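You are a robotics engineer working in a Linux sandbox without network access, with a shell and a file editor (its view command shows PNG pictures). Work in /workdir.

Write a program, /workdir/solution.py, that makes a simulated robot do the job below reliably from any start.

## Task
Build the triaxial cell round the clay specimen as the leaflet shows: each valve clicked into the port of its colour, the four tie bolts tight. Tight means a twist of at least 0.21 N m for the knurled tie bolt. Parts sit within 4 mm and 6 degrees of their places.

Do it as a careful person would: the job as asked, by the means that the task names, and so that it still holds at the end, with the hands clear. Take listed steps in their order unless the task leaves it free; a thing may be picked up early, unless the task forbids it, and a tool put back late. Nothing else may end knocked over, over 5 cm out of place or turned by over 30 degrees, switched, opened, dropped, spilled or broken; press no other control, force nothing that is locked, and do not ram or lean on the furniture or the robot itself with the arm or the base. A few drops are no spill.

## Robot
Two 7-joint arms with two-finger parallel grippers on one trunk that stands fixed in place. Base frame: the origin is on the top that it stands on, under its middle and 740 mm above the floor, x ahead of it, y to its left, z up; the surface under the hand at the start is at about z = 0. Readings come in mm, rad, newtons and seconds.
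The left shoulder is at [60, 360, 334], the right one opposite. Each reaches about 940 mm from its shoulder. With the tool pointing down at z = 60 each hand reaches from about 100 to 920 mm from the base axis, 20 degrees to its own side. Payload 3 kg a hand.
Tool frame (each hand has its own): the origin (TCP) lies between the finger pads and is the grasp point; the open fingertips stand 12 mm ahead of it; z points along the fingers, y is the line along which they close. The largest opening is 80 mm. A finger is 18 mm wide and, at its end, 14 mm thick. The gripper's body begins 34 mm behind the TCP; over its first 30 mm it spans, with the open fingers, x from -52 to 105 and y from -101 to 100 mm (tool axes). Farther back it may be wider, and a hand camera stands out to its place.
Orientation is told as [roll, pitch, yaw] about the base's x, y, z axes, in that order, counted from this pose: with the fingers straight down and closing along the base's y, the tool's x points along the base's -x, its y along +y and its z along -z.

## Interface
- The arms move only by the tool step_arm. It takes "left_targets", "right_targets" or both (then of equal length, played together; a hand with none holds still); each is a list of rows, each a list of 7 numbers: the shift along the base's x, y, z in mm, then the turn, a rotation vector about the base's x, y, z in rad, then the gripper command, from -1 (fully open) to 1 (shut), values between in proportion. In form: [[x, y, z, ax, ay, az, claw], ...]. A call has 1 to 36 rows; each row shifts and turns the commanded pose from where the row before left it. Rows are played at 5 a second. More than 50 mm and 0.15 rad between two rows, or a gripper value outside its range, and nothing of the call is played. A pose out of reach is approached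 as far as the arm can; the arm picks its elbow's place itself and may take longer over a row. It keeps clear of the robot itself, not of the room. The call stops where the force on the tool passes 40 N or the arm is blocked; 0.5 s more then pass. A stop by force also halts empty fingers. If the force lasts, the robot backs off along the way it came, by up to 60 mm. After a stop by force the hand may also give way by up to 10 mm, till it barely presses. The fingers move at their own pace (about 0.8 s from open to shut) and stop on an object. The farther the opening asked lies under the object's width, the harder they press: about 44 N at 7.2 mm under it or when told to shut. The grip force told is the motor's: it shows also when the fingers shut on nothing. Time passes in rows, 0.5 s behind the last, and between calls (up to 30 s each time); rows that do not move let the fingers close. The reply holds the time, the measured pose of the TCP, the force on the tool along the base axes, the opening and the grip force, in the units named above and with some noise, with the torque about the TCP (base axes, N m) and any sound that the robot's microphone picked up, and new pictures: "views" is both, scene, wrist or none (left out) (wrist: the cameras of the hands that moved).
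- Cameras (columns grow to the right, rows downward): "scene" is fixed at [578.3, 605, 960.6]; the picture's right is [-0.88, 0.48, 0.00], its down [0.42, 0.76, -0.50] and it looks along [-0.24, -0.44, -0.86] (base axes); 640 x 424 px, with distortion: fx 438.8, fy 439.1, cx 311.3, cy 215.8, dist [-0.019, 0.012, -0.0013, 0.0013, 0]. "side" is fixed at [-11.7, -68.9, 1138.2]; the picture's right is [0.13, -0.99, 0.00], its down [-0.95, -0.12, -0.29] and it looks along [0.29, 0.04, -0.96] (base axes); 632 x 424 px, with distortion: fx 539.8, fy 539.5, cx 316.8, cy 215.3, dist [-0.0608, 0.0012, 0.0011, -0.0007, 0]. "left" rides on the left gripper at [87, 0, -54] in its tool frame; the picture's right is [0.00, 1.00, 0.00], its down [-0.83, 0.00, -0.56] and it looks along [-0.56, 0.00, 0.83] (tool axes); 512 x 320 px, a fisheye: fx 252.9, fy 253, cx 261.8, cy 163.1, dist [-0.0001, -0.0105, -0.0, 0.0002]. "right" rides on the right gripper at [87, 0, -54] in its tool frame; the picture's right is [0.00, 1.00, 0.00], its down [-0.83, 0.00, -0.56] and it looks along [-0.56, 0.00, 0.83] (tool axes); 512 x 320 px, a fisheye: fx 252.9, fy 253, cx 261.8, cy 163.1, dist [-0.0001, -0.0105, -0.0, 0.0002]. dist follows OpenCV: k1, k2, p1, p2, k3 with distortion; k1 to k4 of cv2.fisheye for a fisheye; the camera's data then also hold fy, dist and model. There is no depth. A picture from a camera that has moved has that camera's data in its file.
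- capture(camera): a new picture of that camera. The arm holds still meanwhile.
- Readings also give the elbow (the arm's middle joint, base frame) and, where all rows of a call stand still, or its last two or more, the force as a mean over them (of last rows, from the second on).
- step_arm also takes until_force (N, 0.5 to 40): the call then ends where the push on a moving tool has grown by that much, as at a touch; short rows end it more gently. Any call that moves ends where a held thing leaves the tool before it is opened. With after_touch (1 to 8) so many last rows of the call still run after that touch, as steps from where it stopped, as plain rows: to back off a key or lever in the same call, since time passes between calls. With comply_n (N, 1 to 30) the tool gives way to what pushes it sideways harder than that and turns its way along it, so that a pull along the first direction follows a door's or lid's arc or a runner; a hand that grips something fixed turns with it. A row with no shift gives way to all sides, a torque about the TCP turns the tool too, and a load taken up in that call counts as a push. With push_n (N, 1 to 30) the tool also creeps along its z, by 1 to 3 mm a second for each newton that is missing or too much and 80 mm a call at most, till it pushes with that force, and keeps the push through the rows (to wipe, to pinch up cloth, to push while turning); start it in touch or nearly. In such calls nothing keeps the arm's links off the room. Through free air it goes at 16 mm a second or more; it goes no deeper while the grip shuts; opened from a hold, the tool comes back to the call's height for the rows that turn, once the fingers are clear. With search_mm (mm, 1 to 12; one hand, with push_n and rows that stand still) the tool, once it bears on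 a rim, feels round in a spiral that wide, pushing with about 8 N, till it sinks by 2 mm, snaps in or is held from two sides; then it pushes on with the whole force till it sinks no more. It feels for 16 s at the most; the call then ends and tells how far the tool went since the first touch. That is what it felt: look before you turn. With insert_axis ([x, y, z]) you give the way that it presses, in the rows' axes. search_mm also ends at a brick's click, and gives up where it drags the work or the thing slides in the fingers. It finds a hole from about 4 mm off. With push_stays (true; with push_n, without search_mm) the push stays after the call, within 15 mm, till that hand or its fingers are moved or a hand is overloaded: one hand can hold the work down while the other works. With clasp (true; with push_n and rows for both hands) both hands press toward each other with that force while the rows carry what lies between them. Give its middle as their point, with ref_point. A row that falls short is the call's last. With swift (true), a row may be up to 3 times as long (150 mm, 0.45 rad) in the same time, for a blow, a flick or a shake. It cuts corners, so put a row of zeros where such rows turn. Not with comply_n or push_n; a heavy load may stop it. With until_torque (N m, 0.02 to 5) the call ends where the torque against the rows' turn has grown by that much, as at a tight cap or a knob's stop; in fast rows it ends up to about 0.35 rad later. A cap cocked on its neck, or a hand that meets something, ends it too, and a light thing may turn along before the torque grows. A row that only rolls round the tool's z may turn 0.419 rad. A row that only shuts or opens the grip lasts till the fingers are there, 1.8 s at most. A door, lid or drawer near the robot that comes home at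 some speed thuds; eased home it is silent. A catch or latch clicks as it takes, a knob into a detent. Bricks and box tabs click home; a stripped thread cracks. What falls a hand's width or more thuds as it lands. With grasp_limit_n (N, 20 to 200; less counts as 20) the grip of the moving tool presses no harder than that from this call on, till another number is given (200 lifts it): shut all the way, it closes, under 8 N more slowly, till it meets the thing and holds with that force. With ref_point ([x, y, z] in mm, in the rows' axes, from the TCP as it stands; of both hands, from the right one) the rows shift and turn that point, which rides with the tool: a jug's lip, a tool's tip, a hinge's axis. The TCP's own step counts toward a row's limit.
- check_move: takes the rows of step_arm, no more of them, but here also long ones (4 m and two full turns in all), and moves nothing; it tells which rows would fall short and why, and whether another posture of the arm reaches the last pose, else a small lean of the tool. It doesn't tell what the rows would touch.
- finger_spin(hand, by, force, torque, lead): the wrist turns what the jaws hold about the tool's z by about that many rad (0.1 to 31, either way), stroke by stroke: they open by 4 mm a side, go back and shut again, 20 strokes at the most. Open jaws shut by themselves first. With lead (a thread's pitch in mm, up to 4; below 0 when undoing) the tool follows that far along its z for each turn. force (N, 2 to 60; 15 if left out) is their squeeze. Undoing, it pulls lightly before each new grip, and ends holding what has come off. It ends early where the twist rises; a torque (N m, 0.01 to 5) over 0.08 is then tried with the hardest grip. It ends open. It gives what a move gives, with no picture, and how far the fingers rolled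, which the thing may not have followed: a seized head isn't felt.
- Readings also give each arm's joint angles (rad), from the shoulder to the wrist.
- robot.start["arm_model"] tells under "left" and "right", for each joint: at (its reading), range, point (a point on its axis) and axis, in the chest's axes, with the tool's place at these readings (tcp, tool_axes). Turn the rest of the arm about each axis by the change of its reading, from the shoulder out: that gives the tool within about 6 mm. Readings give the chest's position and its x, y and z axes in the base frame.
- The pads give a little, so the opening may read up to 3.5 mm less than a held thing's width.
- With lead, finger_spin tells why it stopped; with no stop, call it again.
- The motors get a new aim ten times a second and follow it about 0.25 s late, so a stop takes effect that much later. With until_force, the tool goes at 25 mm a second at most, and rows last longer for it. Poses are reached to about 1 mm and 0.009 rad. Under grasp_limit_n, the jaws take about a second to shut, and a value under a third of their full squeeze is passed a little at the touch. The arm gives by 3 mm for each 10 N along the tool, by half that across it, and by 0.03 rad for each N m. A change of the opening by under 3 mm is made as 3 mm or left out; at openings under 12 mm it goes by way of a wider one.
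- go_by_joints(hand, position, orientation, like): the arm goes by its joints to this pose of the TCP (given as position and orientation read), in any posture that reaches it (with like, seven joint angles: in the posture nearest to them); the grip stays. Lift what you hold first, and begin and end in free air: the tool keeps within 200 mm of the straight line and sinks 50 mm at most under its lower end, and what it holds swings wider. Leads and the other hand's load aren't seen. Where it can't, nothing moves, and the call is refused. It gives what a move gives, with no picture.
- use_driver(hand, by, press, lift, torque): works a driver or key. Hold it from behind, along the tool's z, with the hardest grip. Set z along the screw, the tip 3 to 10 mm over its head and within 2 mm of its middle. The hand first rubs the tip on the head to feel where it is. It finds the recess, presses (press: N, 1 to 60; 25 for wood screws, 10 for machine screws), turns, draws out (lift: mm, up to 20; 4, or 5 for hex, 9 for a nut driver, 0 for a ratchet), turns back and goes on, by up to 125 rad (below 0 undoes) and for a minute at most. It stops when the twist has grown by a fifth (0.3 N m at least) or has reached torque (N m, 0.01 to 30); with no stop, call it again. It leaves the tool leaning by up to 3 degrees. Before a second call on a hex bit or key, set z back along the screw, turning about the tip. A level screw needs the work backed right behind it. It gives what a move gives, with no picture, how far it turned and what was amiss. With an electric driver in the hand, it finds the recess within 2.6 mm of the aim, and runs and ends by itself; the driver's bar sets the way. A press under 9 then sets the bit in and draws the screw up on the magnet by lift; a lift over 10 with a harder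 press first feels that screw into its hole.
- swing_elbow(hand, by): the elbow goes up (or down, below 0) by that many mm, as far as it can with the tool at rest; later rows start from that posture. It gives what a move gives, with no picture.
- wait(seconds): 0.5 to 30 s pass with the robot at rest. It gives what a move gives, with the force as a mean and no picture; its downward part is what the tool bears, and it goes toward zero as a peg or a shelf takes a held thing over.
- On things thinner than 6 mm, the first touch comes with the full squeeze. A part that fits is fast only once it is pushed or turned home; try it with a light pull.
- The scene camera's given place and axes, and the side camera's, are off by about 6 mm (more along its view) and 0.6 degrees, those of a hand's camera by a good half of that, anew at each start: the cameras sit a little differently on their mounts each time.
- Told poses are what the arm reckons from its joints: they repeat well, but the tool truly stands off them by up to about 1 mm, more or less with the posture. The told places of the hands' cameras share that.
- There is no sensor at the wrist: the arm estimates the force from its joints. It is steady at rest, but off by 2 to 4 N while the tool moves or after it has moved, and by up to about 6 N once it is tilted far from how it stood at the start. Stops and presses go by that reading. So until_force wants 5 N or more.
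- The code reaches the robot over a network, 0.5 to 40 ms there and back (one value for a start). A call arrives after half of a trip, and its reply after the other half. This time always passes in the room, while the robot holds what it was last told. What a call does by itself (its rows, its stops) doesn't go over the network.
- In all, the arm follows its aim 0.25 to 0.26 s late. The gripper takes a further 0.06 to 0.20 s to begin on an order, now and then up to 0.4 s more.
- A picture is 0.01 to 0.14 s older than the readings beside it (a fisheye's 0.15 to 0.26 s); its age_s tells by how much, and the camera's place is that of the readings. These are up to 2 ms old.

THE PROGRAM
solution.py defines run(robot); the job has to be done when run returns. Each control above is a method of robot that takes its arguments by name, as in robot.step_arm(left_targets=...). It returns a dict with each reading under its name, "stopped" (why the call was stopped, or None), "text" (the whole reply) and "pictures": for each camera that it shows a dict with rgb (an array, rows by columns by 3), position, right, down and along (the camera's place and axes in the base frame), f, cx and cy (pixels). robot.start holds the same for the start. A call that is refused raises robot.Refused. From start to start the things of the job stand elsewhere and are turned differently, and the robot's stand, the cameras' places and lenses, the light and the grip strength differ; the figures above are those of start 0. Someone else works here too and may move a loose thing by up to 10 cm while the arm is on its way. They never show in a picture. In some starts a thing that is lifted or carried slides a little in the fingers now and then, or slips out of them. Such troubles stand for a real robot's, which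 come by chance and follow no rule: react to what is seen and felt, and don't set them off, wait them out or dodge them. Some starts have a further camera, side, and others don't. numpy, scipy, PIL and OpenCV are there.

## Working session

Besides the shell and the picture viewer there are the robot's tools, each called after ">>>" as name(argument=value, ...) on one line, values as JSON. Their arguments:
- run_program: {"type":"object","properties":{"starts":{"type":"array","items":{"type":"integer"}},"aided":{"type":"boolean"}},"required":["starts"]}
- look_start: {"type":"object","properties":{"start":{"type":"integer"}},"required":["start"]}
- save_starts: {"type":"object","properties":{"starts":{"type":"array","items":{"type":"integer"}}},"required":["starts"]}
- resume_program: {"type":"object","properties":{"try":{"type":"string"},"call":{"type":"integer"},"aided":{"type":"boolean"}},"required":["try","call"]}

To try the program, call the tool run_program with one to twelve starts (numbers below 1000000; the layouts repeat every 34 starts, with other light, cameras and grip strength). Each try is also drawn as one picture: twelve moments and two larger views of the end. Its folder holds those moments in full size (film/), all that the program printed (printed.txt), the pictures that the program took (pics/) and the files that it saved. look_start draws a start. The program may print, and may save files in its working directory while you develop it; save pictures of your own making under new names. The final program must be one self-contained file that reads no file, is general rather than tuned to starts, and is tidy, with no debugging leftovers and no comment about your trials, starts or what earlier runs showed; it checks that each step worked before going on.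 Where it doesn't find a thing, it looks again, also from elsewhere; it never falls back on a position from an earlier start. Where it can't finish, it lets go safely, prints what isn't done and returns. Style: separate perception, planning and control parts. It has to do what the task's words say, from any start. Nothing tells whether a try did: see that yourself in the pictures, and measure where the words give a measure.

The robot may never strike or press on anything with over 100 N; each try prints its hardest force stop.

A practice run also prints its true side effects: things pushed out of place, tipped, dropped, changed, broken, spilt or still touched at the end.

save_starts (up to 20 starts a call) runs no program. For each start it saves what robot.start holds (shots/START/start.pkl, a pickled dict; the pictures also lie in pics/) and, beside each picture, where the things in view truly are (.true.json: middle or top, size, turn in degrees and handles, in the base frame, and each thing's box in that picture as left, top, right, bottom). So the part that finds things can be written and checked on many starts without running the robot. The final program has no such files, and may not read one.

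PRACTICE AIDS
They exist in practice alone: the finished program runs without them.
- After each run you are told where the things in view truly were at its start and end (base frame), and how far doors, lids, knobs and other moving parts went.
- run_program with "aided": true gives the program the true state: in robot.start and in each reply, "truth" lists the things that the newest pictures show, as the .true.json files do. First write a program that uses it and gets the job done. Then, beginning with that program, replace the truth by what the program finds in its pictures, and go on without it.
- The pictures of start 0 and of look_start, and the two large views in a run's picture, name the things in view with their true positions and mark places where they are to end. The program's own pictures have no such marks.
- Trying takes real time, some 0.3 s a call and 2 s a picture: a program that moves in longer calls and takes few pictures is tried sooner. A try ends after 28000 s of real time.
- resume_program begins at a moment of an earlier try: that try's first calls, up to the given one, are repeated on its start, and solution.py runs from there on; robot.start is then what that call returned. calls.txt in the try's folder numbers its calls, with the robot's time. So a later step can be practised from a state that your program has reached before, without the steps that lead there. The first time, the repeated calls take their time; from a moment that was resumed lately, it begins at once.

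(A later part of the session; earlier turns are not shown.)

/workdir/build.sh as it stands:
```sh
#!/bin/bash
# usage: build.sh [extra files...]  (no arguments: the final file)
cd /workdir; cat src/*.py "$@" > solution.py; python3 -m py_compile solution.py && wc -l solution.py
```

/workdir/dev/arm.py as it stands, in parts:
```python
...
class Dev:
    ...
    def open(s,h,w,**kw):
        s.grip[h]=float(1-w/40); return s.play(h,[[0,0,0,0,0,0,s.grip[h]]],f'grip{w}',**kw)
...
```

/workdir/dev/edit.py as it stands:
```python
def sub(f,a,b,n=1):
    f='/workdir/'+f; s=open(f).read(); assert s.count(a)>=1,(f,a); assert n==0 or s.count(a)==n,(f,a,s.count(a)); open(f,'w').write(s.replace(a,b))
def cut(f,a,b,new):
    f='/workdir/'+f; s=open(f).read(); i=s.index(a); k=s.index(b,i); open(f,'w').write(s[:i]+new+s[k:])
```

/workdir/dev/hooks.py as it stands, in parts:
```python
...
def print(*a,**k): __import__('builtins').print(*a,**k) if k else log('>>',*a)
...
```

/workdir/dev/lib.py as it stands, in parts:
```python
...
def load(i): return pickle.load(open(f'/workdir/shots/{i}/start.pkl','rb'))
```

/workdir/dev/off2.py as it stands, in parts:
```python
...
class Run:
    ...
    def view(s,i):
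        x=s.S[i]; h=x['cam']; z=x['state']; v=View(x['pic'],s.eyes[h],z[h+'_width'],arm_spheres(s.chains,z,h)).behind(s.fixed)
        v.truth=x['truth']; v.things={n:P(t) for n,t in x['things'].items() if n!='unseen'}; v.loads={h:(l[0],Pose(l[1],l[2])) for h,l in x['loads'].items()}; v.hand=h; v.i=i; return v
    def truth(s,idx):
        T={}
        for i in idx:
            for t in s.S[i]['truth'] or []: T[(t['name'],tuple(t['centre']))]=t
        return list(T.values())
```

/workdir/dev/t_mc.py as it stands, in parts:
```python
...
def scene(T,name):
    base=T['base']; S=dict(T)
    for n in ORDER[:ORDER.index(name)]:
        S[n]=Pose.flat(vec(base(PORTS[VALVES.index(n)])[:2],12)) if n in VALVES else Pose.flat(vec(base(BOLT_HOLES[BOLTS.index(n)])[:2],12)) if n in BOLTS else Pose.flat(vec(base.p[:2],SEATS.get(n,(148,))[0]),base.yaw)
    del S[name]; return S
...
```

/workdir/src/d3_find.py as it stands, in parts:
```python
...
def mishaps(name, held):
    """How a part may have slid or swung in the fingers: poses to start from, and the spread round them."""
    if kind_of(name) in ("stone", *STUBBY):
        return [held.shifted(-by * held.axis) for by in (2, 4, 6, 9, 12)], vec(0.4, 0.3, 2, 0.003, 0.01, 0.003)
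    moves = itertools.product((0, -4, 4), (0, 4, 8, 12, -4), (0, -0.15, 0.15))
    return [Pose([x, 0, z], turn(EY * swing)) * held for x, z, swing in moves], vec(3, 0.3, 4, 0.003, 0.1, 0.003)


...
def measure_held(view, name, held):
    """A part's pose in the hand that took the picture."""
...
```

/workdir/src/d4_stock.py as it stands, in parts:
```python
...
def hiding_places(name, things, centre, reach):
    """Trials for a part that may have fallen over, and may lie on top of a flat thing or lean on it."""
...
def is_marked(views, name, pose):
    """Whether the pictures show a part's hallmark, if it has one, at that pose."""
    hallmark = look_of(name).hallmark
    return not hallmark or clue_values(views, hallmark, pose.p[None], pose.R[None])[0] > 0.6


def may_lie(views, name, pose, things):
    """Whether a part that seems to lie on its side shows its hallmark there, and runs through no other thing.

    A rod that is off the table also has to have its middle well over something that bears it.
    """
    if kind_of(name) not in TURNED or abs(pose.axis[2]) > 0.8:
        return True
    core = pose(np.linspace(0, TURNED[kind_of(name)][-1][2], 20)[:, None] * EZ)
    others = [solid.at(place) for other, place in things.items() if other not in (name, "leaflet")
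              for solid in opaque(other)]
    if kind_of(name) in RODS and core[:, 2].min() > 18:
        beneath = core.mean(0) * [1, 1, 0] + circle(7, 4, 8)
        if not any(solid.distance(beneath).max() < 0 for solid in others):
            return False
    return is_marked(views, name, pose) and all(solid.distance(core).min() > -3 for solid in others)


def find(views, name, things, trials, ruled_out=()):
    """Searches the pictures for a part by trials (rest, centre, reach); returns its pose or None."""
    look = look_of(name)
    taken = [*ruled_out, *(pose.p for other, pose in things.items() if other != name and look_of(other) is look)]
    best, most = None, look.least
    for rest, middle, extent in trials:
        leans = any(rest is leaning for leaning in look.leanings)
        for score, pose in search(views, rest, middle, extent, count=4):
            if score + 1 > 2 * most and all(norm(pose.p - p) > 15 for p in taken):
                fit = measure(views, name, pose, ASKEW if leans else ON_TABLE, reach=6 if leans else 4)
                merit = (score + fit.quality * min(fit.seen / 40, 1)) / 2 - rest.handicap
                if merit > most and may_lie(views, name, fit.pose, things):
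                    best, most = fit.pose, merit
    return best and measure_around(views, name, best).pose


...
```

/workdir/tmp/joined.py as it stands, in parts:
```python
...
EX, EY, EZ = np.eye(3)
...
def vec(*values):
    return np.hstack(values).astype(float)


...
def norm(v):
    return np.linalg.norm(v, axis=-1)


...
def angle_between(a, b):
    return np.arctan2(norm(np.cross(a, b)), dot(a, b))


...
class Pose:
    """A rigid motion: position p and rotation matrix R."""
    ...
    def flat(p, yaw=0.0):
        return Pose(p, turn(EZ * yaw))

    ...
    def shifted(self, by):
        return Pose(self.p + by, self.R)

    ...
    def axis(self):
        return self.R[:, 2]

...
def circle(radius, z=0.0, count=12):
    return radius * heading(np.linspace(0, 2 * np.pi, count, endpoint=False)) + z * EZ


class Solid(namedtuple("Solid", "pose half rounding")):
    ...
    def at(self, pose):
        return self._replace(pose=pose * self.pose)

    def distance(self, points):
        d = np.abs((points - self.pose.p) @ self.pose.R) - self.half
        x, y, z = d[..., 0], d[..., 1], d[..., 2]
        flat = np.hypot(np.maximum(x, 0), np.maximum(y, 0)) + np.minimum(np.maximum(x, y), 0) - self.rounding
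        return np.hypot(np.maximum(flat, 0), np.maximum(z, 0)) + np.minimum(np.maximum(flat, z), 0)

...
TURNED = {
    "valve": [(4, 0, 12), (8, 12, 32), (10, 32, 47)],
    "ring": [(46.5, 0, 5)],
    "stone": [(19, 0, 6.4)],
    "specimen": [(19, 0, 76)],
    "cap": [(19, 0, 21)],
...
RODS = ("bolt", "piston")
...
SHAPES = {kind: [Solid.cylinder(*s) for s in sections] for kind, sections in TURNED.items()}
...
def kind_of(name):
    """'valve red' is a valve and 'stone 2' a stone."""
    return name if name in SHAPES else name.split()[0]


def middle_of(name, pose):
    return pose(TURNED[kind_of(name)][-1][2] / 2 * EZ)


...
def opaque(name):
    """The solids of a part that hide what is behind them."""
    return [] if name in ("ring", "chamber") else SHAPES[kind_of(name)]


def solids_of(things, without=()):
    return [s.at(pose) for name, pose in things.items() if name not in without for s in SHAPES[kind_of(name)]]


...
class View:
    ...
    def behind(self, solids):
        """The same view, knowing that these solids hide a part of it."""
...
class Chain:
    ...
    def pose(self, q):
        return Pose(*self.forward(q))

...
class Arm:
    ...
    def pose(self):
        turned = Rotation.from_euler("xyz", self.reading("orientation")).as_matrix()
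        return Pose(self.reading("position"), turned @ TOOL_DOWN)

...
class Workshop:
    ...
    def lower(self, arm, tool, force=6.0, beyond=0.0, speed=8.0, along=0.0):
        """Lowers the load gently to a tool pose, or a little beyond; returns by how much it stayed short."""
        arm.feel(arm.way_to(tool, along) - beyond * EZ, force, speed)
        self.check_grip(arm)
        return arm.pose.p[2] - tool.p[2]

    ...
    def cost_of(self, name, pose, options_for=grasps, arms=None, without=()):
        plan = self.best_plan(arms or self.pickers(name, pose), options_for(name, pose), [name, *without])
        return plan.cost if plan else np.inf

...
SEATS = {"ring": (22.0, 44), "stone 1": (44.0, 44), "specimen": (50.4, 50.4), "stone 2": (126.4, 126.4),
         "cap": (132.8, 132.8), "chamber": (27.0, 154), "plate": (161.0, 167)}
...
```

```bash
cd /workdir && cat > tmp/e.py <<'EOF'
import sys; sys.path.insert(0,'/workdir/dev')
from edit import *
sub('src/d3_find.py','''    moves = itertools.product((0, -4, 4), (0, 4, 8, 12, -4), (0, -0.15, 0.15))
''','''    if name == "piston":
        return [held.shifted(by * held.axis) for by in (0, 5, -5, 10, -10)], vec(3, 0.3, 0.15, 0.003, 0.003, 0.003)
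    moves = itertools.product((0, -4, 4), (0, 4, 8, 12, -4), (0, -0.15, 0.15))
''')
cut('src/d4_stock.py','def may_lie(','def find(','''def may_lie(views, name, pose, things):
    """Whether a part that seems to lie on its side shows its hallmark there, and runs through no other thing.

    A rod that is off the table has to have its middle well over something that bears it, and the
    leaflet's bright edge is not the piston.
    """
    if kind_of(name) not in TURNED or abs(pose.axis[2]) > 0.8:
        return True
    core = pose(np.linspace(0, TURNED[kind_of(name)][-1][2], 20)[:, None] * EZ)
    others = [solid.at(place) for other, place in things.items() if other not in (name, "leaflet")
              for solid in opaque(other)]
    if kind_of(name) in RODS and core[:, 2].min() > 18:
        beneath = core.mean(0) * [1, 1, 0] + circle(7, 4, 8)
        if not any(solid.distance(beneath).max() < 0 for solid in others):
            return False
    if name == "piston" and np.median(SHAPES["leaflet"][0].at(things["leaflet"]).distance(core)) < 14:
        return False
    return is_marked(views, name, pose) and all(solid.distance(core).min() > -3 for solid in others)


''')
EOF
python3 tmp/e.py; cd dev; cat > t_ps7.py <<'EOF'
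from off2 import *
import time,sys
def go(pat):
    r=Run(pat); idx=[i for i,x in enumerate(r.S) if x['tag']=='view_from']; gs=[idx[k:k+3] for k in range(0,len(idx),3)]
    for g in gs[:int(sys.argv[2])][::2]:
        V=[r.view(i) for i in g]; T=[t for t in r.truth(g) if t['name']=='loading piston']
        if not T or T[0]['tilt']<60: continue
        t=T[0]; c=vec(t['centre']); things={n:p for n,p in V[0].things.items() if n!='piston'}
        V=[v.behind(solids_of(things)) for v in V]; out=[]; t0=time.time(); ruled=[]
        for k in range(3):
            p=find(V,'piston',things,hiding_places('piston',things,c,190),ruled)
            if p is None: out.append(None); break
            e=norm(middle_of('piston',p)-c); out.append((round(float(e),1),middle_of('piston',p).round()))
            if e<15: break
            ruled.append(p.p)
        print(pat,g,t['centre'],t['tilt'],out,round(time.time()-t0),flush=True)
go(sys.argv[1])
EOF
cat > t_ps8.py <<'EOF'
from off2 import *
for pat in ('067_start59','067_start41','066_start59','066_start140','066_start41'):
    r=Run(pat)
    for i,x in enumerate(r.S):
        l=x['loads'].get(x['cam'])
        if l and l[0]=='piston' and Pose(l[1],l[2]).axis[2]>-0.9 and i<60:
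            v=r.view(i); held=Pose(l[1],l[2]); f=measure_held(v,'piston',held); T=[t for t in v.truth or [] if t['name']=='loading piston']
            e=lambda h:((middle_of('piston',v.tool*h)-T[0]['centre']).round(1),round(float(np.degrees(angle_between((v.tool*h).axis,EZ))),1),T[0]['tilt']) if T else None
            print(pat,i,f'q{f.quality:.2f}',e(held),'->',e(f.pose))
EOF
(timeout 200 python3 t_ps7.py 067_start155 6 & (timeout 100 python3 t_ps8.py; timeout 100 python3 t_ps7.py 067_start41 4); wait)
```

```text
067_start59 37 q0.69 (array([-7.9, -7.3,  1.9]), 88.2, 90) -> (array([-7.8, -7.5,  1.9]), 88.2, 90)
067_start59 38 q0.68 (array([-0.3, -3.6, -6.9]), 63.7, 58) -> (array([-0.3, -3.5, -6.8]), 63.7, 58)
067_start59 39 q0.77 (array([ -1. ,   4.3, -13.6]), 70.1, 52) -> (array([ -1. ,  -1.5, -16.1]), 70.1, 52)
067_start59 41 q0.72 (array([ -0.7,   3.6, -13.3]), 68.9, 52) -> (array([ -0.6,   3.7, -13.3]), 68.9, 52)
067_start59 42 q0.79 (array([ -0.5,   1.1, -16.6]), 70.4, 52) -> (array([ -0.5,   1.1, -16.6]), 70.4, 52)
067_start59 44 q0.77 (array([ -0.5,   1.4, -16.3]), 69.9, 52) -> (array([ -0.5,   1.4, -16.3]), 69.9, 52)
067_start59 45 q0.71 (array([ -0.5,   1.4, -16.3]), 70.0, 52) -> (array([ -0.6,   1.4, -16.4]), 70.1, 52)
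067_start59 47 q0.72 (array([ -0.2,   1. , -16.1]), 70.8, 52) -> (array([ -0.2,   1.1, -16. ]), 70.8, 52)
067_start59 48 q0.60 (array([ -0.6,   1.6, -12.4]), 68.3, 54) -> (array([ -0.6,   1.8, -12.2]), 68.3, 54)
067_start59 49 q0.61 (array([ -1.4,   1.4, -21.8]), 73.2, 49) -> (array([ -1.7,   4.2, -22.1]), 73.2, 49)
067_start41 36 q0.95 (array([ 1. , -0.1,  0.1]), 90.0, 90) -> (array([1.2, 0.3, 0.1]), 90.0, 90)
067_start41 37 q0.91 (array([ 0. , -1.5,  0.3]), 61.3, 62) -> (array([-0. , -1.2,  0.2]), 61.3, 62)
066_start59 55 q0.56 (array([-5.6, -9. ,  4.8]), 84.5, 90) -> (array([-5.9, -8.8,  4.8]), 84.4, 90)
066_start59 56 q0.64 (array([-0.4, -8. , -5. ]), 60.2, 63) -> (array([-0.5, -3.6, -2.5]), 60.2, 63)
066_start140 54 q0.93 (array([ 0. , -0.3,  0.5]), 90.0, 90) -> (array([0.1, 0.2, 0.5]), 89.9, 90)
066_start140 55 q0.71 (array([-0.3,  0.2,  0.5]), 60.9, 61) -> (array([-0.2,  0.3,  0.5]), 60.9, 61)
066_start41 49 q0.93 (array([ 0.1, -0.7, -0.2]), 90.0, 90) -> (array([-0.8, -0.2, -0.1]), 89.9, 90)
066_start41 50 q0.88 (array([-0.5, -0.3,  0.3]), 60.9, 62) -> (array([-0.4, -0.2,  0.2]), 61.0, 62)
067_start41 [29, 30, 31] [118.0, -161.0, 6.0] 90 [(1.1, array([ 117., -162.,    6.]))] 5
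067_start155 [29, 30, 31] [339.0, -120.0, 6.0] 90 [(6.0, array([ 345., -121.,    6.]))] 10
067_start41 [40, 41, 42] [158.0, -125.0, 6.0] 90 [(1.1, array([ 157., -125.,    6.]))] 7
067_start155 [35, 36, 37] [339.0, -120.0, 6.0] 90 [(1.0, array([ 339., -119.,    6.]))] 6
067_start155 [41, 42, 43] [339.0, -120.0, 6.0] 90 [(1.4, array([ 339., -121.,    6.]))] 6
```

```bash
cd /workdir && ./build.sh && rm -rf tmp/src_068 && cp -r src tmp/src_068 && md5sum solution.py && awk 'length>120' solution.py; python3 - <<'EOF'
import ast,re,builtins,collections
s=open('solution.py').read(); t=ast.parse(s)
words=collections.Counter(re.findall(r'[A-Za-z_]\w*',s))
defs=[n.name for n in ast.walk(t) if isinstance(n,(ast.FunctionDef,ast.ClassDef))]+[x.id for n in t.body if isinstance(n,ast.Assign) for g in n.targets for x in ast.walk(g) if isinstance(x,ast.Name)]
print('unused',[d for d in defs if words[d]<2 and not d.startswith('__')])
ns={}; exec(compile(s,'s','exec'),ns)
import symtable
def walk(tb):
    for sym in tb.get_symbols():
        if sym.is_global() and sym.is_referenced() and sym.get_name() not in ns and not hasattr(builtins,sym.get_name()): print('undefined',tb.get_name(),sym.get_name())
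    for c in tb.get_children(): walk(c)
walk(symtable.symtable(s,'s','exec'))
for f in ast.walk(t):
    if isinstance(f,ast.FunctionDef):
        st={n.id for n in ast.walk(f) if isinstance(n,ast.Name) and isinstance(n.ctx,ast.Store)}; ld={n.id for n in ast.walk(f) if isinstance(n,ast.Name) and isinstance(n.ctx,ast.Load)}
        if st-ld-{'_'}: print('local',f.name,st-ld-{'_'})
print(re.findall(r'open\(|pickle|truth|print\(.*',s))
EOF
```

```text
3090 solution.py
be59ea0d12e770d89e15258b10d92191  solution.py
unused ['run']
undefined top colour
undefined top number
undefined top x
undefined top y
undefined top kind
undefined top sections
undefined top s
['print(name, pose):', 'print(name, pose), middle_of(name, pose), level_of(name, pose)', 'print(name, pose) - centre', 'print(name, pose) @ asides.T, axis=0)', 'print(name, pose) - middle, TURNED[kind_of(rod)][0][0]', 'print("The bolts still gave a little in the last round.")', 'print(f"Trouble: {trouble}.")', 'print("The cell is built.")', 'print(f"Stopped: {error}. Not done:", ", ".join(title for title, _ in steps))', 'print(f"The arms could not be taken back to their places of rest: {error}.")']
```

>>> run_program(starts=[167,168,170,171,174,177,180,183,189,195])

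```text
start 167: the program ran to its end; ended at 1823 s after 1289 calls; force stops 0; side effects: none; picture: runs/068_start167/film.png
truly, at the start (base frame, mm): cell base middle [342.0, 120.0, 22.0], turned -92.0 degrees; porous stone middle [193.0, 330.0, 20.0], turned -85.0 degrees; porous stone middle [199.0, 260.0, 20.0], turned -85.0 degrees; clay specimen middle [353.0, 253.0, 38.0], turned 68.0 degrees; specimen top cap middle [333.0, 454.0, 11.0], turned -41.0 degrees; seal ring middle [186.0, 425.0, 20.0], turned -85.0 degrees; clear chamber middle [436.0, 496.0, 70.0], turned 90.0 degrees; top plate middle [397.0, -44.0, 23.0], turned 103.0 degrees; loading piston middle [310.0, -303.0, 64.0], turned -94.0 degrees; piston anvil middle [207.0, -347.0, 11.0], turned 128.0 degrees; red valve middle [478.0, 68.0, 9.0], turned 85.0 degrees; blue valve middle [456.0, -136.0, 9.0], turned 57.0 degrees; green valve middle [416.0, -180.0, 9.0], turned -81.0 degrees; yellow valve middle [289.0, -206.0, 9.0], turned -172.0 degrees; knurled tie bolt middle [360.0, -306.0, 102.0], turned -94.0 degrees; knurled tie bolt middle [409.0, -309.0, 102.0], turned -94.0 degrees
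truly, at the end (base frame, mm): cell base middle [342.0, 118.0, 22.0], turned -93.0 degrees; porous stone middle [366.0, 116.0, 47.0], turned -11.0 degrees; porous stone middle [366.0, 115.0, 129.0], turned 153.0 degrees; clay specimen middle [366.0, 116.0, 88.0], turned 67.0 degrees; specimen top cap middle [366.0, 116.0, 143.0], turned 138.0 degrees; seal ring middle [365.0, 116.0, 24.0], turned -52.0 degrees; clear chamber middle [366.0, 116.0, 97.0], turned 30.0 degrees; top plate middle [366.0, 116.0, 184.0], turned 87.0 degrees; loading piston middle [365.0, 116.0, 206.0], turned -47.0 degrees; piston anvil middle [366.0, 117.0, 262.0], turned -53.0 degrees; red valve middle [277.0, 179.0, 36.0], turned -31.0 degrees; blue valve middle [275.0, 141.0, 35.0], turned -120.0 degrees; green valve middle [273.0, 103.0, 35.0], turned -139.0 degrees; yellow valve middle [271.0, 65.0, 35.0], turned -140.0 degrees; knurled tie bolt middle [407.0, 70.0, 107.0], turned -76.0 degrees; knurled tie bolt middle [319.0, 75.0, 107.0], turned 42.0 degrees
The cell is built.

start 168: the program ran to its end; ended at 1960 s after 1386 calls; force stops 0; side effects: none; picture: runs/068_start168/film.png
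truly, at the start (base frame, mm): cell base middle [399.0, 159.0, 22.0], turned 7.0 degrees; porous stone middle [219.0, 404.0, 20.0], turned -101.0 degrees; porous stone middle [205.0, 336.0, 20.0], turned -101.0 degrees; clay specimen middle [273.0, 127.0, 38.0], turned 169.0 degrees; specimen top cap middle [375.0, 363.0, 11.0], turned 21.0 degrees; seal ring middle [237.0, 498.0, 20.0], turned -101.0 degrees; clear chamber middle [399.0, 518.0, 70.0], turned 32.0 degrees; top plate middle [375.0, -41.0, 23.0], turned -98.0 degrees; loading piston middle [361.0, -185.0, 64.0], turned -105.0 degrees; piston anvil middle [51.0, -188.0, 11.0], turned 85.0 degrees; red valve middle [163.0, 87.0, 9.0], turned 164.0 degrees; blue valve middle [202.0, 145.0, 9.0], turned -114.0 degrees; green valve middle [592.0, -195.0, 9.0], turned -71.0 degrees; yellow valve middle [556.0, -151.0, 9.0], turned 68.0 degrees; knurled tie bolt middle [410.0, -198.0, 102.0], turned -105.0 degrees; knurled tie bolt middle [458.0, -211.0, 102.0], turned -105.0 degrees
truly, at the end (base frame, mm): cell base middle [396.0, 157.0, 22.0], turned 6.0 degrees; porous stone middle [394.0, 181.0, 47.0], turned 2.0 degrees; porous stone middle [393.0, 180.0, 129.0], turned -72.0 degrees; clay specimen middle [393.0, 181.0, 88.0], turned 168.0 degrees; specimen top cap middle [392.0, 180.0, 143.0], turned 20.0 degrees; seal ring middle [394.0, 180.0, 24.0], turned 33.0 degrees; clear chamber middle [394.0, 180.0, 97.0], turned -13.0 degrees; top plate middle [393.0, 180.0, 184.0], turned -84.0 degrees; loading piston middle [393.0, 180.0, 206.0], turned -60.0 degrees; piston anvil middle [393.0, 180.0, 263.0], turned 175.0 degrees; red valve middle [347.0, 83.0, 35.0], turned -148.0 degrees; blue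 valve middle [385.0, 87.0, 35.0], turned -158.0 degrees; green valve middle [422.0, 91.0, 35.0], turned -151.0 degrees; yellow valve middle [460.0, 95.0, 35.0], turned 102.0 degrees; knurled tie bolt middle [355.0, 132.0, 107.0], turned -3.0 degrees; knurled tie bolt middle [433.0, 229.0, 107.0], turned 60.0 degrees
The cell is built.

start 170: the program ran to its end; ended at 2111 s after 1514 calls; force stops 0; side effects: none; picture: runs/068_start170/film.png
truly, at the start (base frame, mm): cell base middle [312.0, 41.0, 22.0], turned 92.0 degrees; porous stone middle [258.0, 288.0, 20.0], turned -94.0 degrees; porous stone middle [253.0, 218.0, 20.0], turned -94.0 degrees; clay specimen middle [13.0, 217.0, 38.0], turned 38.0 degrees; specimen top cap middle [485.0, 466.0, 11.0], turned -168.0 degrees; seal ring middle [264.0, 382.0, 20.0], turned -94.0 degrees; clear chamber middle [392.0, 354.0, 70.0], turned -70.0 degrees; top plate middle [399.0, -118.0, 23.0], turned -88.0 degrees; loading piston middle [253.0, -305.0, 64.0], turned -92.0 degrees; piston anvil middle [426.0, -206.0, 11.0], turned -95.0 degrees; red valve middle [164.0, -285.0, 9.0], turned -72.0 degrees; blue valve middle [469.0, 92.0, 9.0], turned 80.0 degrees; green valve middle [296.0, -385.0, 9.0], turned -49.0 degrees; yellow valve middle [499.0, -1.0, 9.0], turned -63.0 degrees; knurled tie bolt middle [303.0, -307.0, 102.0], turned -92.0 degrees; knurled tie bolt middle [353.0, -308.0, 102.0], turned -92.0 degrees
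truly, at the end (base frame, mm): cell base middle [309.0, 41.0, 22.0], turned 91.0 degrees; porous stone middle [286.0, 41.0, 129.0], turned -140.0 degrees; porous stone middle [286.0, 40.0, 47.0], turned -110.0 degrees; clay specimen middle [286.0, 41.0, 88.0], turned 113.0 degrees; specimen top cap middle [285.0, 42.0, 143.0], turned 146.0 degrees; seal ring middle [285.0, 40.0, 24.0], turned -140.0 degrees; clear chamber middle [285.0, 41.0, 97.0], turned -146.0 degrees; top plate middle [286.0, 41.0, 184.0], turned -88.0 degrees; loading piston middle [286.0, 41.0, 206.0], turned -91.0 degrees; piston anvil middle [286.0, 41.0, 262.0], turned -80.0 degrees; red valve middle [379.0, -15.0, 35.0], turned -40.0 degrees; blue valve middle [378.0, 23.0, 35.0], turned 130.0 degrees; green valve middle [377.0, 61.0, 35.0], turned 109.0 degrees; yellow valve middle [376.0, 99.0, 35.0], turned -120.0 degrees; knurled tie bolt middle [330.0, -3.0, 107.0], turned -94.0 degrees; knurled tie bolt middle [241.0, 84.0, 107.0], turned -17.0 degrees
Trouble: the right hand was stopped: stopped in row 4 (right hand): the held thing left the tool; the commanded pose is now the measured one.
Trouble: go_by_joints was refused: it found no way there; nothing moved.
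The cell is built.

start 171: the program ran to its end; ended at 1984 s after 1413 calls; force stops 0; side effects: none; picture: runs/068_start171/film.png
truly, at the start (base frame, mm): cell base middle [405.0, 182.0, 22.0], turned 5.0 degrees; porous stone middle [255.0, 380.0, 20.0], turned -90.0 degrees; porous stone middle [255.0, 310.0, 20.0], turned -90.0 degrees; clay specimen middle [216.0, 586.0, 38.0], turned -108.0 degrees; specimen top cap middle [223.0, 132.0, 11.0], turned -169.0 degrees; seal ring middle [255.0, 475.0, 20.0], turned -90.0 degrees; clear chamber middle [471.0, 467.0, 70.0], turned -9.0 degrees; top plate middle [370.0, -3.0, 23.0], turned -78.0 degrees; loading piston middle [319.0, -148.0, 64.0], turned -90.0 degrees; piston anvil middle [302.0, -270.0, 11.0], turned 90.0 degrees; red valve middle [153.0, 126.0, 9.0], turned 64.0 degrees; blue valve middle [167.0, 295.0, 9.0], turned 114.0 degrees; green valve middle [231.0, -169.0, 9.0], turned -79.0 degrees; yellow valve middle [188.0, -111.0, 9.0], turned -132.0 degrees; knurled tie bolt middle [369.0, -148.0, 102.0], turned -90.0 degrees; knurled tie bolt middle [419.0, -148.0, 102.0], turned -90.0 degrees
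truly, at the end (base frame, mm): cell base middle [403.0, 182.0, 22.0], turned 5.0 degrees; porous stone middle [400.0, 206.0, 47.0], turned 134.0 degrees; porous stone middle [401.0, 206.0, 129.0], turned -30.0 degrees; clay specimen middle [401.0, 206.0, 88.0], turned 146.0 degrees; specimen top cap middle [401.0, 207.0, 143.0], turned 176.0 degrees; seal ring middle [401.0, 206.0, 24.0], turned -16.0 degrees; clear chamber middle [401.0, 206.0, 97.0], turned -56.0 degrees; top plate middle [401.0, 206.0, 184.0], turned -86.0 degrees; loading piston middle [401.0, 206.0, 206.0], turned -29.0 degrees; piston anvil middle [401.0, 206.0, 263.0], turned 135.0 degrees; red valve middle [352.0, 110.0, 35.0], turned -165.0 degrees; blue valve middle [390.0, 113.0, 35.0], turned -161.0 degrees; green valve middle [428.0, 116.0, 35.0], turned 171.0 degrees; yellow valve middle [465.0, 119.0, 35.0], turned -151.0 degrees; knurled tie bolt middle [441.0, 254.0, 107.0], turned 51.0 degrees; knurled tie bolt middle [449.0, 166.0, 107.0], turned -97.0 degrees
Trouble: the left hand was stopped: stopped in row 4 (left hand): the arm was blocked (arm near the robot's body); the commanded pose is now the measured one.
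Trouble: the left hand was stopped: stopped in row 4 (left hand): the arm was blocked (arm near the robot's body); the commanded pose is now the measured one.
Trouble: the left hand was stopped: stopped in row 4 (left hand): the arm was blocked (arm near the robot's body); the commanded pose is now the measured one.
Trouble: the left hand meets something on its way in.
The cell is built.

start 174: the program ran to its end; ended at 3066 s after 1947 calls; force stops 2, the hardest at 40 N; side effects: none; picture: runs/068_start174/film.png
truly, at the start (base frame, mm): cell base middle [214.0, 153.0, 22.0], turned -97.0 degrees; porous stone middle [230.0, 423.0, 20.0], turned -106.0 degrees; porous stone middle [210.0, 356.0, 20.0], turned -106.0 degrees; clay specimen middle [23.0, 105.0, 38.0], turned -13.0 degrees; specimen top cap middle [372.0, 269.0, 11.0], turned 173.0 degrees; seal ring middle [257.0, 514.0, 20.0], turned -106.0 degrees; clear chamber middle [424.0, 564.0, 70.0], turned 128.0 degrees; top plate middle [326.0, -15.0, 23.0], turned -92.0 degrees; loading piston middle [139.0, -201.0, 64.0], turned -93.0 degrees; piston anvil middle [59.0, -137.0, 11.0], turned -133.0 degrees; red valve middle [206.0, -289.0, 9.0], turned -84.0 degrees; blue valve middle [84.0, 115.0, 9.0], turned 137.0 degrees; green valve middle [359.0, 119.0, 9.0], turned 7.0 degrees; yellow valve middle [271.0, -122.0, 9.0], turned 144.0 degrees; knurled tie bolt middle [189.0, -203.0, 102.0], turned -93.0 degrees; knurled tie bolt middle [239.0, -206.0, 102.0], turned -93.0 degrees
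truly, at the end (base frame, mm): cell base middle [214.0, 153.0, 22.0], turned -98.0 degrees; porous stone middle [238.0, 151.0, 47.0], turned 117.0 degrees; porous stone middle [237.0, 150.0, 129.0], turned -108.0 degrees; clay specimen middle [238.0, 150.0, 88.0], turned -44.0 degrees; specimen top cap middle [237.0, 149.0, 143.0], turned -143.0 degrees; seal ring middle [237.0, 150.0, 24.0], turned 117.0 degrees; clear chamber middle [238.0, 149.0, 97.0], turned 96.0 degrees; top plate middle [238.0, 149.0, 184.0], turned -98.0 degrees; loading piston middle [238.0, 150.0, 206.0], turned -4.0 degrees; piston anvil middle [239.0, 149.0, 262.0], turned -13.0 degrees; red valve middle [154.0, 219.0, 35.0], turned 61.0 degrees; blue valve middle [149.0, 182.0, 35.0], turned -77.0 degrees; green valve middle [144.0, 144.0, 35.0], turned 179.0 degrees; yellow valve middle [138.0, 106.0, 35.0], turned -92.0 degrees; knurled tie bolt middle [287.0, 187.0, 107.0], turned 13.0 degrees; knurled tie bolt middle [275.0, 100.0, 107.0], turned -61.0 degrees
Trouble: the jaws shut to 0 mm on the valve red.
Trouble: the right hand was stopped: stopped in row 1 (right hand): the arm was blocked (arm near the robot's body); the commanded pose is now the measured one.
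Trouble: the right hand meets something on its way in.
Trouble: the right hand meets something on its way in.
Trouble: the right hand meets something on its way in.
Trouble: the right hand meets something on its way in.
Trouble: the right hand meets something on its way in.
Trouble: the plate sits 2.8 mm off.
Trouble: the bolt 2 does not find its way in.
The cell is built.

start 177: the program ran to its end; ended at 892 s after 586 calls; force stops 1, the hardest at 40 N; side effects: none; picture: runs/068_start177/film.png
truly, at the start (base frame, mm): cell base middle [408.0, 158.0, 22.0], turned -77.0 degrees; porous stone middle [282.0, 405.0, 20.0], turned -81.0 degrees; porous stone middle [294.0, 335.0, 20.0], turned -81.0 degrees; clay specimen middle [179.0, 351.0, 38.0], turned 8.0 degrees; specimen top cap middle [431.0, 555.0, 11.0], turned 160.0 degrees; seal ring middle [267.0, 498.0, 20.0], turned -81.0 degrees; clear chamber middle [455.0, 367.0, 70.0], turned -156.0 degrees; top plate middle [410.0, -50.0, 23.0], turned -99.0 degrees; loading piston middle [207.0, -235.0, 64.0], turned -105.0 degrees; piston anvil middle [418.0, -164.0, 11.0], turned 86.0 degrees; red valve middle [210.0, 253.0, 9.0], turned 139.0 degrees; blue valve middle [264.0, 193.0, 9.0], turned 130.0 degrees; green valve middle [481.0, -278.0, 9.0], turned -117.0 degrees; yellow valve middle [531.0, -101.0, 9.0], turned -61.0 degrees; knurled tie bolt middle [256.0, -248.0, 102.0], turned -105.0 degrees; knurled tie bolt middle [304.0, -260.0, 102.0], turned -105.0 degrees
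truly, at the end (base frame, mm): cell base middle [408.0, 158.0, 22.0], turned -77.0 degrees; porous stone middle [431.0, 161.0, 47.0], turned 33.0 degrees; porous stone middle [294.0, 335.0, 20.0], turned -81.0 degrees; clay specimen middle [179.0, 351.0, 38.0], turned 8.0 degrees; specimen top cap middle [431.0, 555.0, 11.0], turned 160.0 degrees; seal ring middle [431.0, 164.0, 25.0], turned 99.0 degrees; clear chamber middle [455.0, 367.0, 70.0], turned -156.0 degrees; top plate middle [410.0, -50.0, 23.0], turned -99.0 degrees; loading piston middle [207.0, -235.0, 64.0], turned -105.0 degrees; piston anvil middle [418.0, -164.0, 11.0], turned 86.0 degrees; red valve middle [329.0, 198.0, 35.0], turned -101.0 degrees; blue valve middle [338.0, 162.0, 35.0], turned -105.0 degrees; green valve middle [346.0, 124.0, 36.0], turned 177.0 degrees; yellow valve middle [355.0, 87.0, 35.0], turned 172.0 degrees; knurled tie bolt middle [256.0, -248.0, 102.0], turned -105.0 degrees; knurled tie bolt middle [304.0, -260.0, 102.0], turned -105.0 degrees
Trouble: the stone 1 has left the hand.
Trouble: no hand has room at the stone 1.
Trouble: no hand has room at the stone 1.
Trouble: no hand has room at the stone 1.
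Trouble: no hand has room at the stone 1.
Trouble: no hand has room at the stone 1.
Trouble: no hand has room at the stone 1.
Trouble: no hand has room at the stone 1.
Stopped: no hand has room at the stone 1. Not done: stone 1, specimen, stone 2, cap, chamber, plate, bolt 1, bolt 2, bolt 3, bolt 4, tightening, piston, anvil

start 180: the program ran to its end; ended at 2146 s after 1490 calls; force stops 0; side effects: none; picture: runs/068_start180/film.png
truly, at the start (base frame, mm): cell base middle [264.0, 46.0, 22.0], turned 90.0 degrees; porous stone middle [270.0, 307.0, 20.0], turned -86.0 degrees; porous stone middle [274.0, 238.0, 20.0], turned -86.0 degrees; clay specimen middle [98.0, 232.0, 38.0], turned 18.0 degrees; specimen top cap middle [372.0, 288.0, 11.0], turned 38.0 degrees; seal ring middle [264.0, 402.0, 20.0], turned -86.0 degrees; clear chamber middle [398.0, 447.0, 70.0], turned -81.0 degrees; top plate middle [355.0, -134.0, 23.0], turned -180.0 degrees; loading piston middle [236.0, -327.0, 64.0], turned -92.0 degrees; piston anvil middle [171.0, -359.0, 11.0], turned 115.0 degrees; red valve middle [470.0, -47.0, 9.0], turned 80.0 degrees; blue valve middle [520.0, -217.0, 9.0], turned 177.0 degrees; green valve middle [187.0, -219.0, 9.0], turned -140.0 degrees; yellow valve middle [144.0, 168.0, 9.0], turned 115.0 degrees; knurled tie bolt middle [286.0, -328.0, 102.0], turned -92.0 degrees; knurled tie bolt middle [336.0, -330.0, 102.0], turned -92.0 degrees
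truly, at the end (base frame, mm): cell base middle [260.0, 48.0, 22.0], turned 88.0 degrees; porous stone middle [236.0, 50.0, 47.0], turned -148.0 degrees; porous stone middle [237.0, 49.0, 129.0], turned -118.0 degrees; clay specimen middle [237.0, 49.0, 88.0], turned 76.0 degrees; specimen top cap middle [237.0, 50.0, 143.0], turned -53.0 degrees; seal ring middle [236.0, 49.0, 24.0], turned -163.0 degrees; clear chamber middle [236.0, 50.0, 97.0], turned -114.0 degrees; top plate middle [237.0, 50.0, 184.0], turned 178.0 degrees; loading piston middle [238.0, 50.0, 206.0], turned -122.0 degrees; piston anvil middle [238.0, 50.0, 263.0], turned -129.0 degrees; red valve middle [326.0, -12.0, 35.0], turned 164.0 degrees; blue valve middle [328.0, 26.0, 35.0], turned -105.0 degrees; green valve middle [329.0, 64.0, 35.0], turned 133.0 degrees; yellow valve middle [330.0, 102.0, 35.0], turned -163.0 degrees; knurled tie bolt middle [279.0, 3.0, 107.0], turned -81.0 degrees; knurled tie bolt middle [282.0, 91.0, 107.0], turned -76.0 degrees
Trouble: the jaws shut to 0 mm on the cap.
The cell is built.

start 183: the program ran to its end; ended at 1871 s after 1291 calls; force stops 0; side effects: none; picture: runs/068_start183/film.png
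truly, at the start (base frame, mm): cell base middle [310.0, 121.0, 22.0], turned -94.0 degrees; porous stone middle [311.0, 381.0, 20.0], turned -66.0 degrees; porous stone middle [340.0, 317.0, 20.0], turned -66.0 degrees; clay specimen middle [163.0, 208.0, 38.0], turned 99.0 degrees; specimen top cap middle [448.0, 303.0, 11.0], turned -99.0 degrees; seal ring middle [273.0, 468.0, 20.0], turned -66.0 degrees; clear chamber middle [487.0, 404.0, 70.0], turned 73.0 degrees; top plate middle [373.0, -62.0, 23.0], turned -26.0 degrees; loading piston middle [244.0, -255.0, 64.0], turned -89.0 degrees; piston anvil middle [423.0, -348.0, 11.0], turned -126.0 degrees; red valve middle [262.0, -326.0, 9.0], turned -33.0 degrees; blue valve middle [176.0, 61.0, 9.0], turned 175.0 degrees; green valve middle [463.0, -186.0, 9.0], turned 9.0 degrees; yellow valve middle [488.0, -93.0, 9.0], turned -45.0 degrees; knurled tie bolt middle [294.0, -254.0, 102.0], turned -89.0 degrees; knurled tie bolt middle [344.0, -253.0, 102.0], turned -89.0 degrees
truly, at the end (base frame, mm): cell base middle [308.0, 120.0, 22.0], turned -97.0 degrees; porous stone middle [331.0, 117.0, 47.0], turned 6.0 degrees; porous stone middle [331.0, 118.0, 129.0], turned -69.0 degrees; clay specimen middle [332.0, 118.0, 88.0], turned -24.0 degrees; specimen top cap middle [332.0, 118.0, 143.0], turned -147.0 degrees; seal ring middle [332.0, 117.0, 24.0], turned -99.0 degrees; clear chamber middle [332.0, 117.0, 97.0], turned 56.0 degrees; top plate middle [332.0, 117.0, 184.0], turned -7.0 degrees; loading piston middle [332.0, 118.0, 206.0], turned -29.0 degrees; piston anvil middle [332.0, 117.0, 263.0], turned -20.0 degrees; red valve middle [248.0, 185.0, 35.0], turned 172.0 degrees; blue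 valve middle [243.0, 147.0, 35.0], turned -45.0 degrees; green valve middle [239.0, 109.0, 36.0], turned -168.0 degrees; yellow valve middle [234.0, 72.0, 35.0], turned -167.0 degrees; knurled tie bolt middle [381.0, 156.0, 107.0], turned -79.0 degrees; knurled tie bolt middle [294.0, 166.0, 107.0], turned -98.0 degrees
The cell is built.

start 189: the program ran to its end; ended at 2267 s after 1594 calls; force stops 0; side effects: none; picture: runs/068_start189/film.png
truly, at the start (base frame, mm): cell base middle [331.0, 32.0, 22.0], turned -88.0 degrees; porous stone middle [283.0, 294.0, 20.0], turned -73.0 degrees; porous stone middle [304.0, 227.0, 20.0], turned -73.0 degrees; clay specimen middle [454.0, 183.0, 38.0], turned -12.0 degrees; specimen top cap middle [417.0, -106.0, 11.0], turned -92.0 degrees; seal ring middle [255.0, 385.0, 20.0], turned -73.0 degrees; clear chamber middle [501.0, 339.0, 70.0], turned -84.0 degrees; top plate middle [119.0, 133.0, 23.0], turned -1.0 degrees; loading piston middle [313.0, -281.0, 64.0], turned -95.0 degrees; piston anvil middle [404.0, -177.0, 11.0], turned -165.0 degrees; red valve middle [185.0, -324.0, 9.0], turned -129.0 degrees; blue valve middle [165.0, -160.0, 9.0], turned -89.0 degrees; green valve middle [239.0, -420.0, 9.0], turned -91.0 degrees; yellow valve middle [295.0, -189.0, 9.0], turned 111.0 degrees; knurled tie bolt middle [363.0, -285.0, 102.0], turned -95.0 degrees; knurled tie bolt middle [412.0, -289.0, 102.0], turned -95.0 degrees
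truly, at the end (base frame, mm): cell base middle [330.0, 34.0, 22.0], turned -89.0 degrees; porous stone middle [354.0, 35.0, 47.0], turned -74.0 degrees; porous stone middle [354.0, 35.0, 129.0], turned -74.0 degrees; clay specimen middle [353.0, 34.0, 88.0], turned -13.0 degrees; specimen top cap middle [354.0, 35.0, 143.0], turned -28.0 degrees; seal ring middle [354.0, 35.0, 24.0], turned -28.0 degrees; clear chamber middle [354.0, 35.0, 97.0], turned -116.0 degrees; top plate middle [354.0, 34.0, 184.0], turned 1.0 degrees; loading piston middle [354.0, 35.0, 206.0], turned -65.0 degrees; piston anvil middle [354.0, 35.0, 262.0], turned -151.0 degrees; red valve middle [261.0, 89.0, 36.0], turned 166.0 degrees; blue valve middle [262.0, 51.0, 36.0], turned -165.0 degrees; green valve middle [263.0, 13.0, 35.0], turned -109.0 degrees; yellow valve middle [264.0, -25.0, 35.0], turned 104.0 degrees; knurled tie bolt middle [399.0, -8.0, 107.0], turned -21.0 degrees; knurled tie bolt middle [397.0, 80.0, 107.0], turned -36.0 degrees
Trouble: the left hand was stopped: stopped in row 4 (left hand): the held thing left the tool; the commanded pose is now the measured one.
Trouble: the jaws shut to 0 mm on the valve red.
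Trouble: the right hand was stopped: stopped in row 5 (right hand): the held thing left the tool; the commanded pose is now the measured one.
Trouble: the left arm was stopped on its way: stopped (left hand): the held thing left the tool; the commanded pose is now the measured one.
The cell is built.

start 195: the program ran to its end; ended at 2007 s after 1450 calls; force stops 0; side effects: none; picture: runs/068_start195/film.png
truly, at the start (base frame, mm): cell base middle [351.0, -133.0, 22.0], turned -93.0 degrees; porous stone middle [245.0, 65.0, 20.0], turned -91.0 degrees; porous stone middle [244.0, -5.0, 20.0], turned -91.0 degrees; clay specimen middle [65.0, 78.0, 38.0], turned -36.0 degrees; specimen top cap middle [351.0, 226.0, 11.0], turned -104.0 degrees; seal ring middle [247.0, 160.0, 20.0], turned -91.0 degrees; clear chamber middle [427.0, 82.0, 70.0], turned -2.0 degrees; top plate middle [365.0, -303.0, 23.0], turned 87.0 degrees; loading piston middle [315.0, -584.0, 64.0], turned -77.0 degrees; piston anvil middle [186.0, -295.0, 11.0], turned -5.0 degrees; red valve middle [141.0, -448.0, 9.0], turned -85.0 degrees; blue valve middle [208.0, -137.0, 9.0], turned 65.0 degrees; green valve middle [323.0, -431.0, 9.0], turned -71.0 degrees; yellow valve middle [473.0, -261.0, 9.0], turned -69.0 degrees; knurled tie bolt middle [364.0, -573.0, 102.0], turned -77.0 degrees; knurled tie bolt middle [413.0, -561.0, 102.0], turned -77.0 degrees
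truly, at the end (base frame, mm): cell base middle [350.0, -133.0, 22.0], turned -95.0 degrees; porous stone middle [376.0, -135.0, 47.0], turned -123.0 degrees; porous stone middle [370.0, -136.0, 129.0], turned -137.0 degrees; clay specimen middle [376.0, -134.0, 88.0], turned -81.0 degrees; specimen top cap middle [372.0, -136.0, 143.0], turned -168.0 degrees; seal ring middle [374.0, -135.0, 24.0], turned -93.0 degrees; clear chamber middle [374.0, -135.0, 97.0], turned 27.0 degrees; top plate middle [374.0, -135.0, 184.0], turned 85.0 degrees; loading piston middle [373.0, -135.0, 206.0], turned -48.0 degrees; piston anvil middle [372.0, -135.0, 262.0], turned -8.0 degrees; red valve middle [287.0, -70.0, 35.0], turned -51.0 degrees; blue valve middle [284.0, -108.0, 35.0], turned 163.0 degrees; green valve middle [281.0, -146.0, 35.0], turned -165.0 degrees; yellow valve middle [278.0, -184.0, 35.0], turned -167.0 degrees; knurled tie bolt middle [327.0, -175.0, 107.0], turned -28.0 degrees; knurled tie bolt middle [414.0, -182.0, 107.0], turned 41.0 degrees
Trouble: the right arm was stopped on its way: stopped (right hand): the held thing left the tool; the commanded pose is now the measured one.
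Trouble: go_by_joints was refused: it found no way there; nothing moved.
Trouble: the right arm does not take the planned posture.
The cell is built.
```

```bash
cd /workdir && python3 - <<'EOF'
import re
for s in (177,195):
    L=open(f'runs/068_start{s}/calls.txt').read().splitlines()
    print(s,len(L)); print(L[0][:200]); print(L[300][:300])
    for i,l in enumerate(L):
        if 'left the tool' in l or 'refused' in l.lower() and s==177 or 'force on the tool passed' in l: print(i,l[:220])
EOF
ls runs/068_start177/pics | tail -70 | grep png | tr '\n' ' '; ls runs/068_start195/pics | grep -c png; grep -n "grasp_limit" runs/068_start195/calls.txt | cut -c1-150 | head -20; grep -n "grasp_limit" runs/068_start177/calls.txt | cut -c1-150
```

```text
177 582
1 1.3 s go_by_joints
301 480.1 s step_arm
195 1427
1 2.3 s go_by_joints
301 490.8 s go_by_joints
385_right.png 389_right.png 398_right.png 401_right.png 407_left.png 422_left.png 425_left.png 443_left.png 458_left.png 462_left.png 473_left.png 480_left.png 495_left.png 498_left.png 511_right.png 515_right.png 522_left.png 529_left.png 533_left.png 538_left.png 544_left.png 548_left.png 553_left.png 560_left.png 564_left.png 569_left.png 575_left.png 579_left.png 588_right.png 599_left.png 603_left.png 608_left.png 614_left.png 618_left.png 627_right.png 140
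```

```bash
cd /workdir/dev && cat > t_seat.py <<'EOF'
from t_mc import *
for k in (7,25,4):
    T=L[k]
    for n in ('ring','stone 1','specimen','stone 2','cap'):
        j.things.clear(); j.things.update(scene(T,n)); j.able=j.arms; b=T['base']
        print(k,n,[round(float(j.cost_of(n,Pose.flat(vec(b.p[:2]+d,z),0))),1) for z,d in ((SEATS[n][0],vec(2.5,0)),(SEATS[n][0],vec(0,-6)),(22,vec(2.5,0)))],flush=True)
EOF
timeout 100 python3 t_seat.py
```

```text
7 ring [inf, inf, inf]
7 stone 1 [0.3, 0.4, inf]
7 specimen [0.3, 0.3, 0.3]
7 stone 2 [0.3, 0.4, inf]
7 cap [0.3, 0.3, inf]
25 ring [inf, inf, inf]
25 stone 1 [0.3, 0.3, inf]
25 specimen [0.2, 0.2, 0.3]
25 stone 2 [0.2, 0.3, inf]
25 cap [0.2, 0.2, inf]
4 ring [inf, inf, inf]
4 stone 1 [0.7, 0.5, inf]
4 specimen [0.7, 0.7, 0.7]
4 stone 2 [0.7, 0.4, inf]
4 cap [0.7, 0.7, inf]
```

```bash
cd /workdir && python3 - <<'EOF'
import cv2,glob,json,numpy as np,os
def sheet(fs,out,cols):
    ims=[]
    for f in fs:
        im=cv2.imread(f); j=json.load(open(f[:-4]+'.json')); cv2.putText(im,os.path.basename(f)[:-4]+' '+str([round(x) for x in j['position']]),(4,18),0,0.55,(0,0,255),2); ims.append(cv2.resize(im,(400,250)))
    while len(ims)%cols: ims.append(ims[0]*0)
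    cv2.imwrite(out,np.vstack([np.hstack(ims[i:i+cols]) for i in range(0,len(ims),cols)]))
key=lambda f:int(os.path.basename(f).split('_')[0])
a=sorted(glob.glob('runs/068_start177/pics/*.png'),key=key); a=[f for f in a if 473<=key(f)<=569]
sheet(a,'tmp/a.png',4)
b=sorted([f for f in glob.glob('runs/068_start195/pics/*.png') if 'left' in f or 'right' in f],key=key)
print([key(f) for f in b]); print(json.load(open(b[5][:-4]+'.json')))
sheet(b[52:100],'tmp/b.png',6)
EOF
```

```text
[0, 0, 6, 9, 13, 16, 20, 23, 29, 33, 36, 40, 43, 47, 51, 55, 58, 62, 65, 70, 75, 81, 90, 93, 97, 101, 104, 110, 114, 119, 128, 139, 142, 148, 163, 167, 188, 195, 199, 204, 219, 223, 241, 255, 267, 271, 276, 282, 287, 294, 300, 317, 324, 330, 334, 339, 351, 355, 379, 405, 409, 413, 424, 433, 438, 448, 466, 496, 501, 507, 513, 520, 527, 538, 545, 556, 561, 574, 577, 603, 616, 619, 632, 638, 650, 653, 659, 665, 678, 681, 687, 692, 704, 708, 717, 723, 733, 736, 742, 746, 756, 762, 775, 783, 791, 794, 801, 808, 818, 822, 849, 857, 863, 884, 891, 897, 921, 932, 937, 966, 1018, 1079, 1132, 1184, 1232, 1270, 1316, 1362, 1385, 1405, 1422, 1444, 1453, 1456, 1480, 1491, 1495, 1505]
{'position': [480.9, 290.7, 429.8], 'right': [0.0, 1.0, -0.0011], 'down': [1.0, -0.0, -0.0002], 'along': [-0.0002, -0.0011, -1.0], 'f': 252.9, 'cx': 261.8, 'cy': 163.1, 'fy': 253.0, 'dist': [-0.0001, -0.0105, -0.0, 0.0002], 'model': 'fisheye', 'age_s': 0.236}
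```

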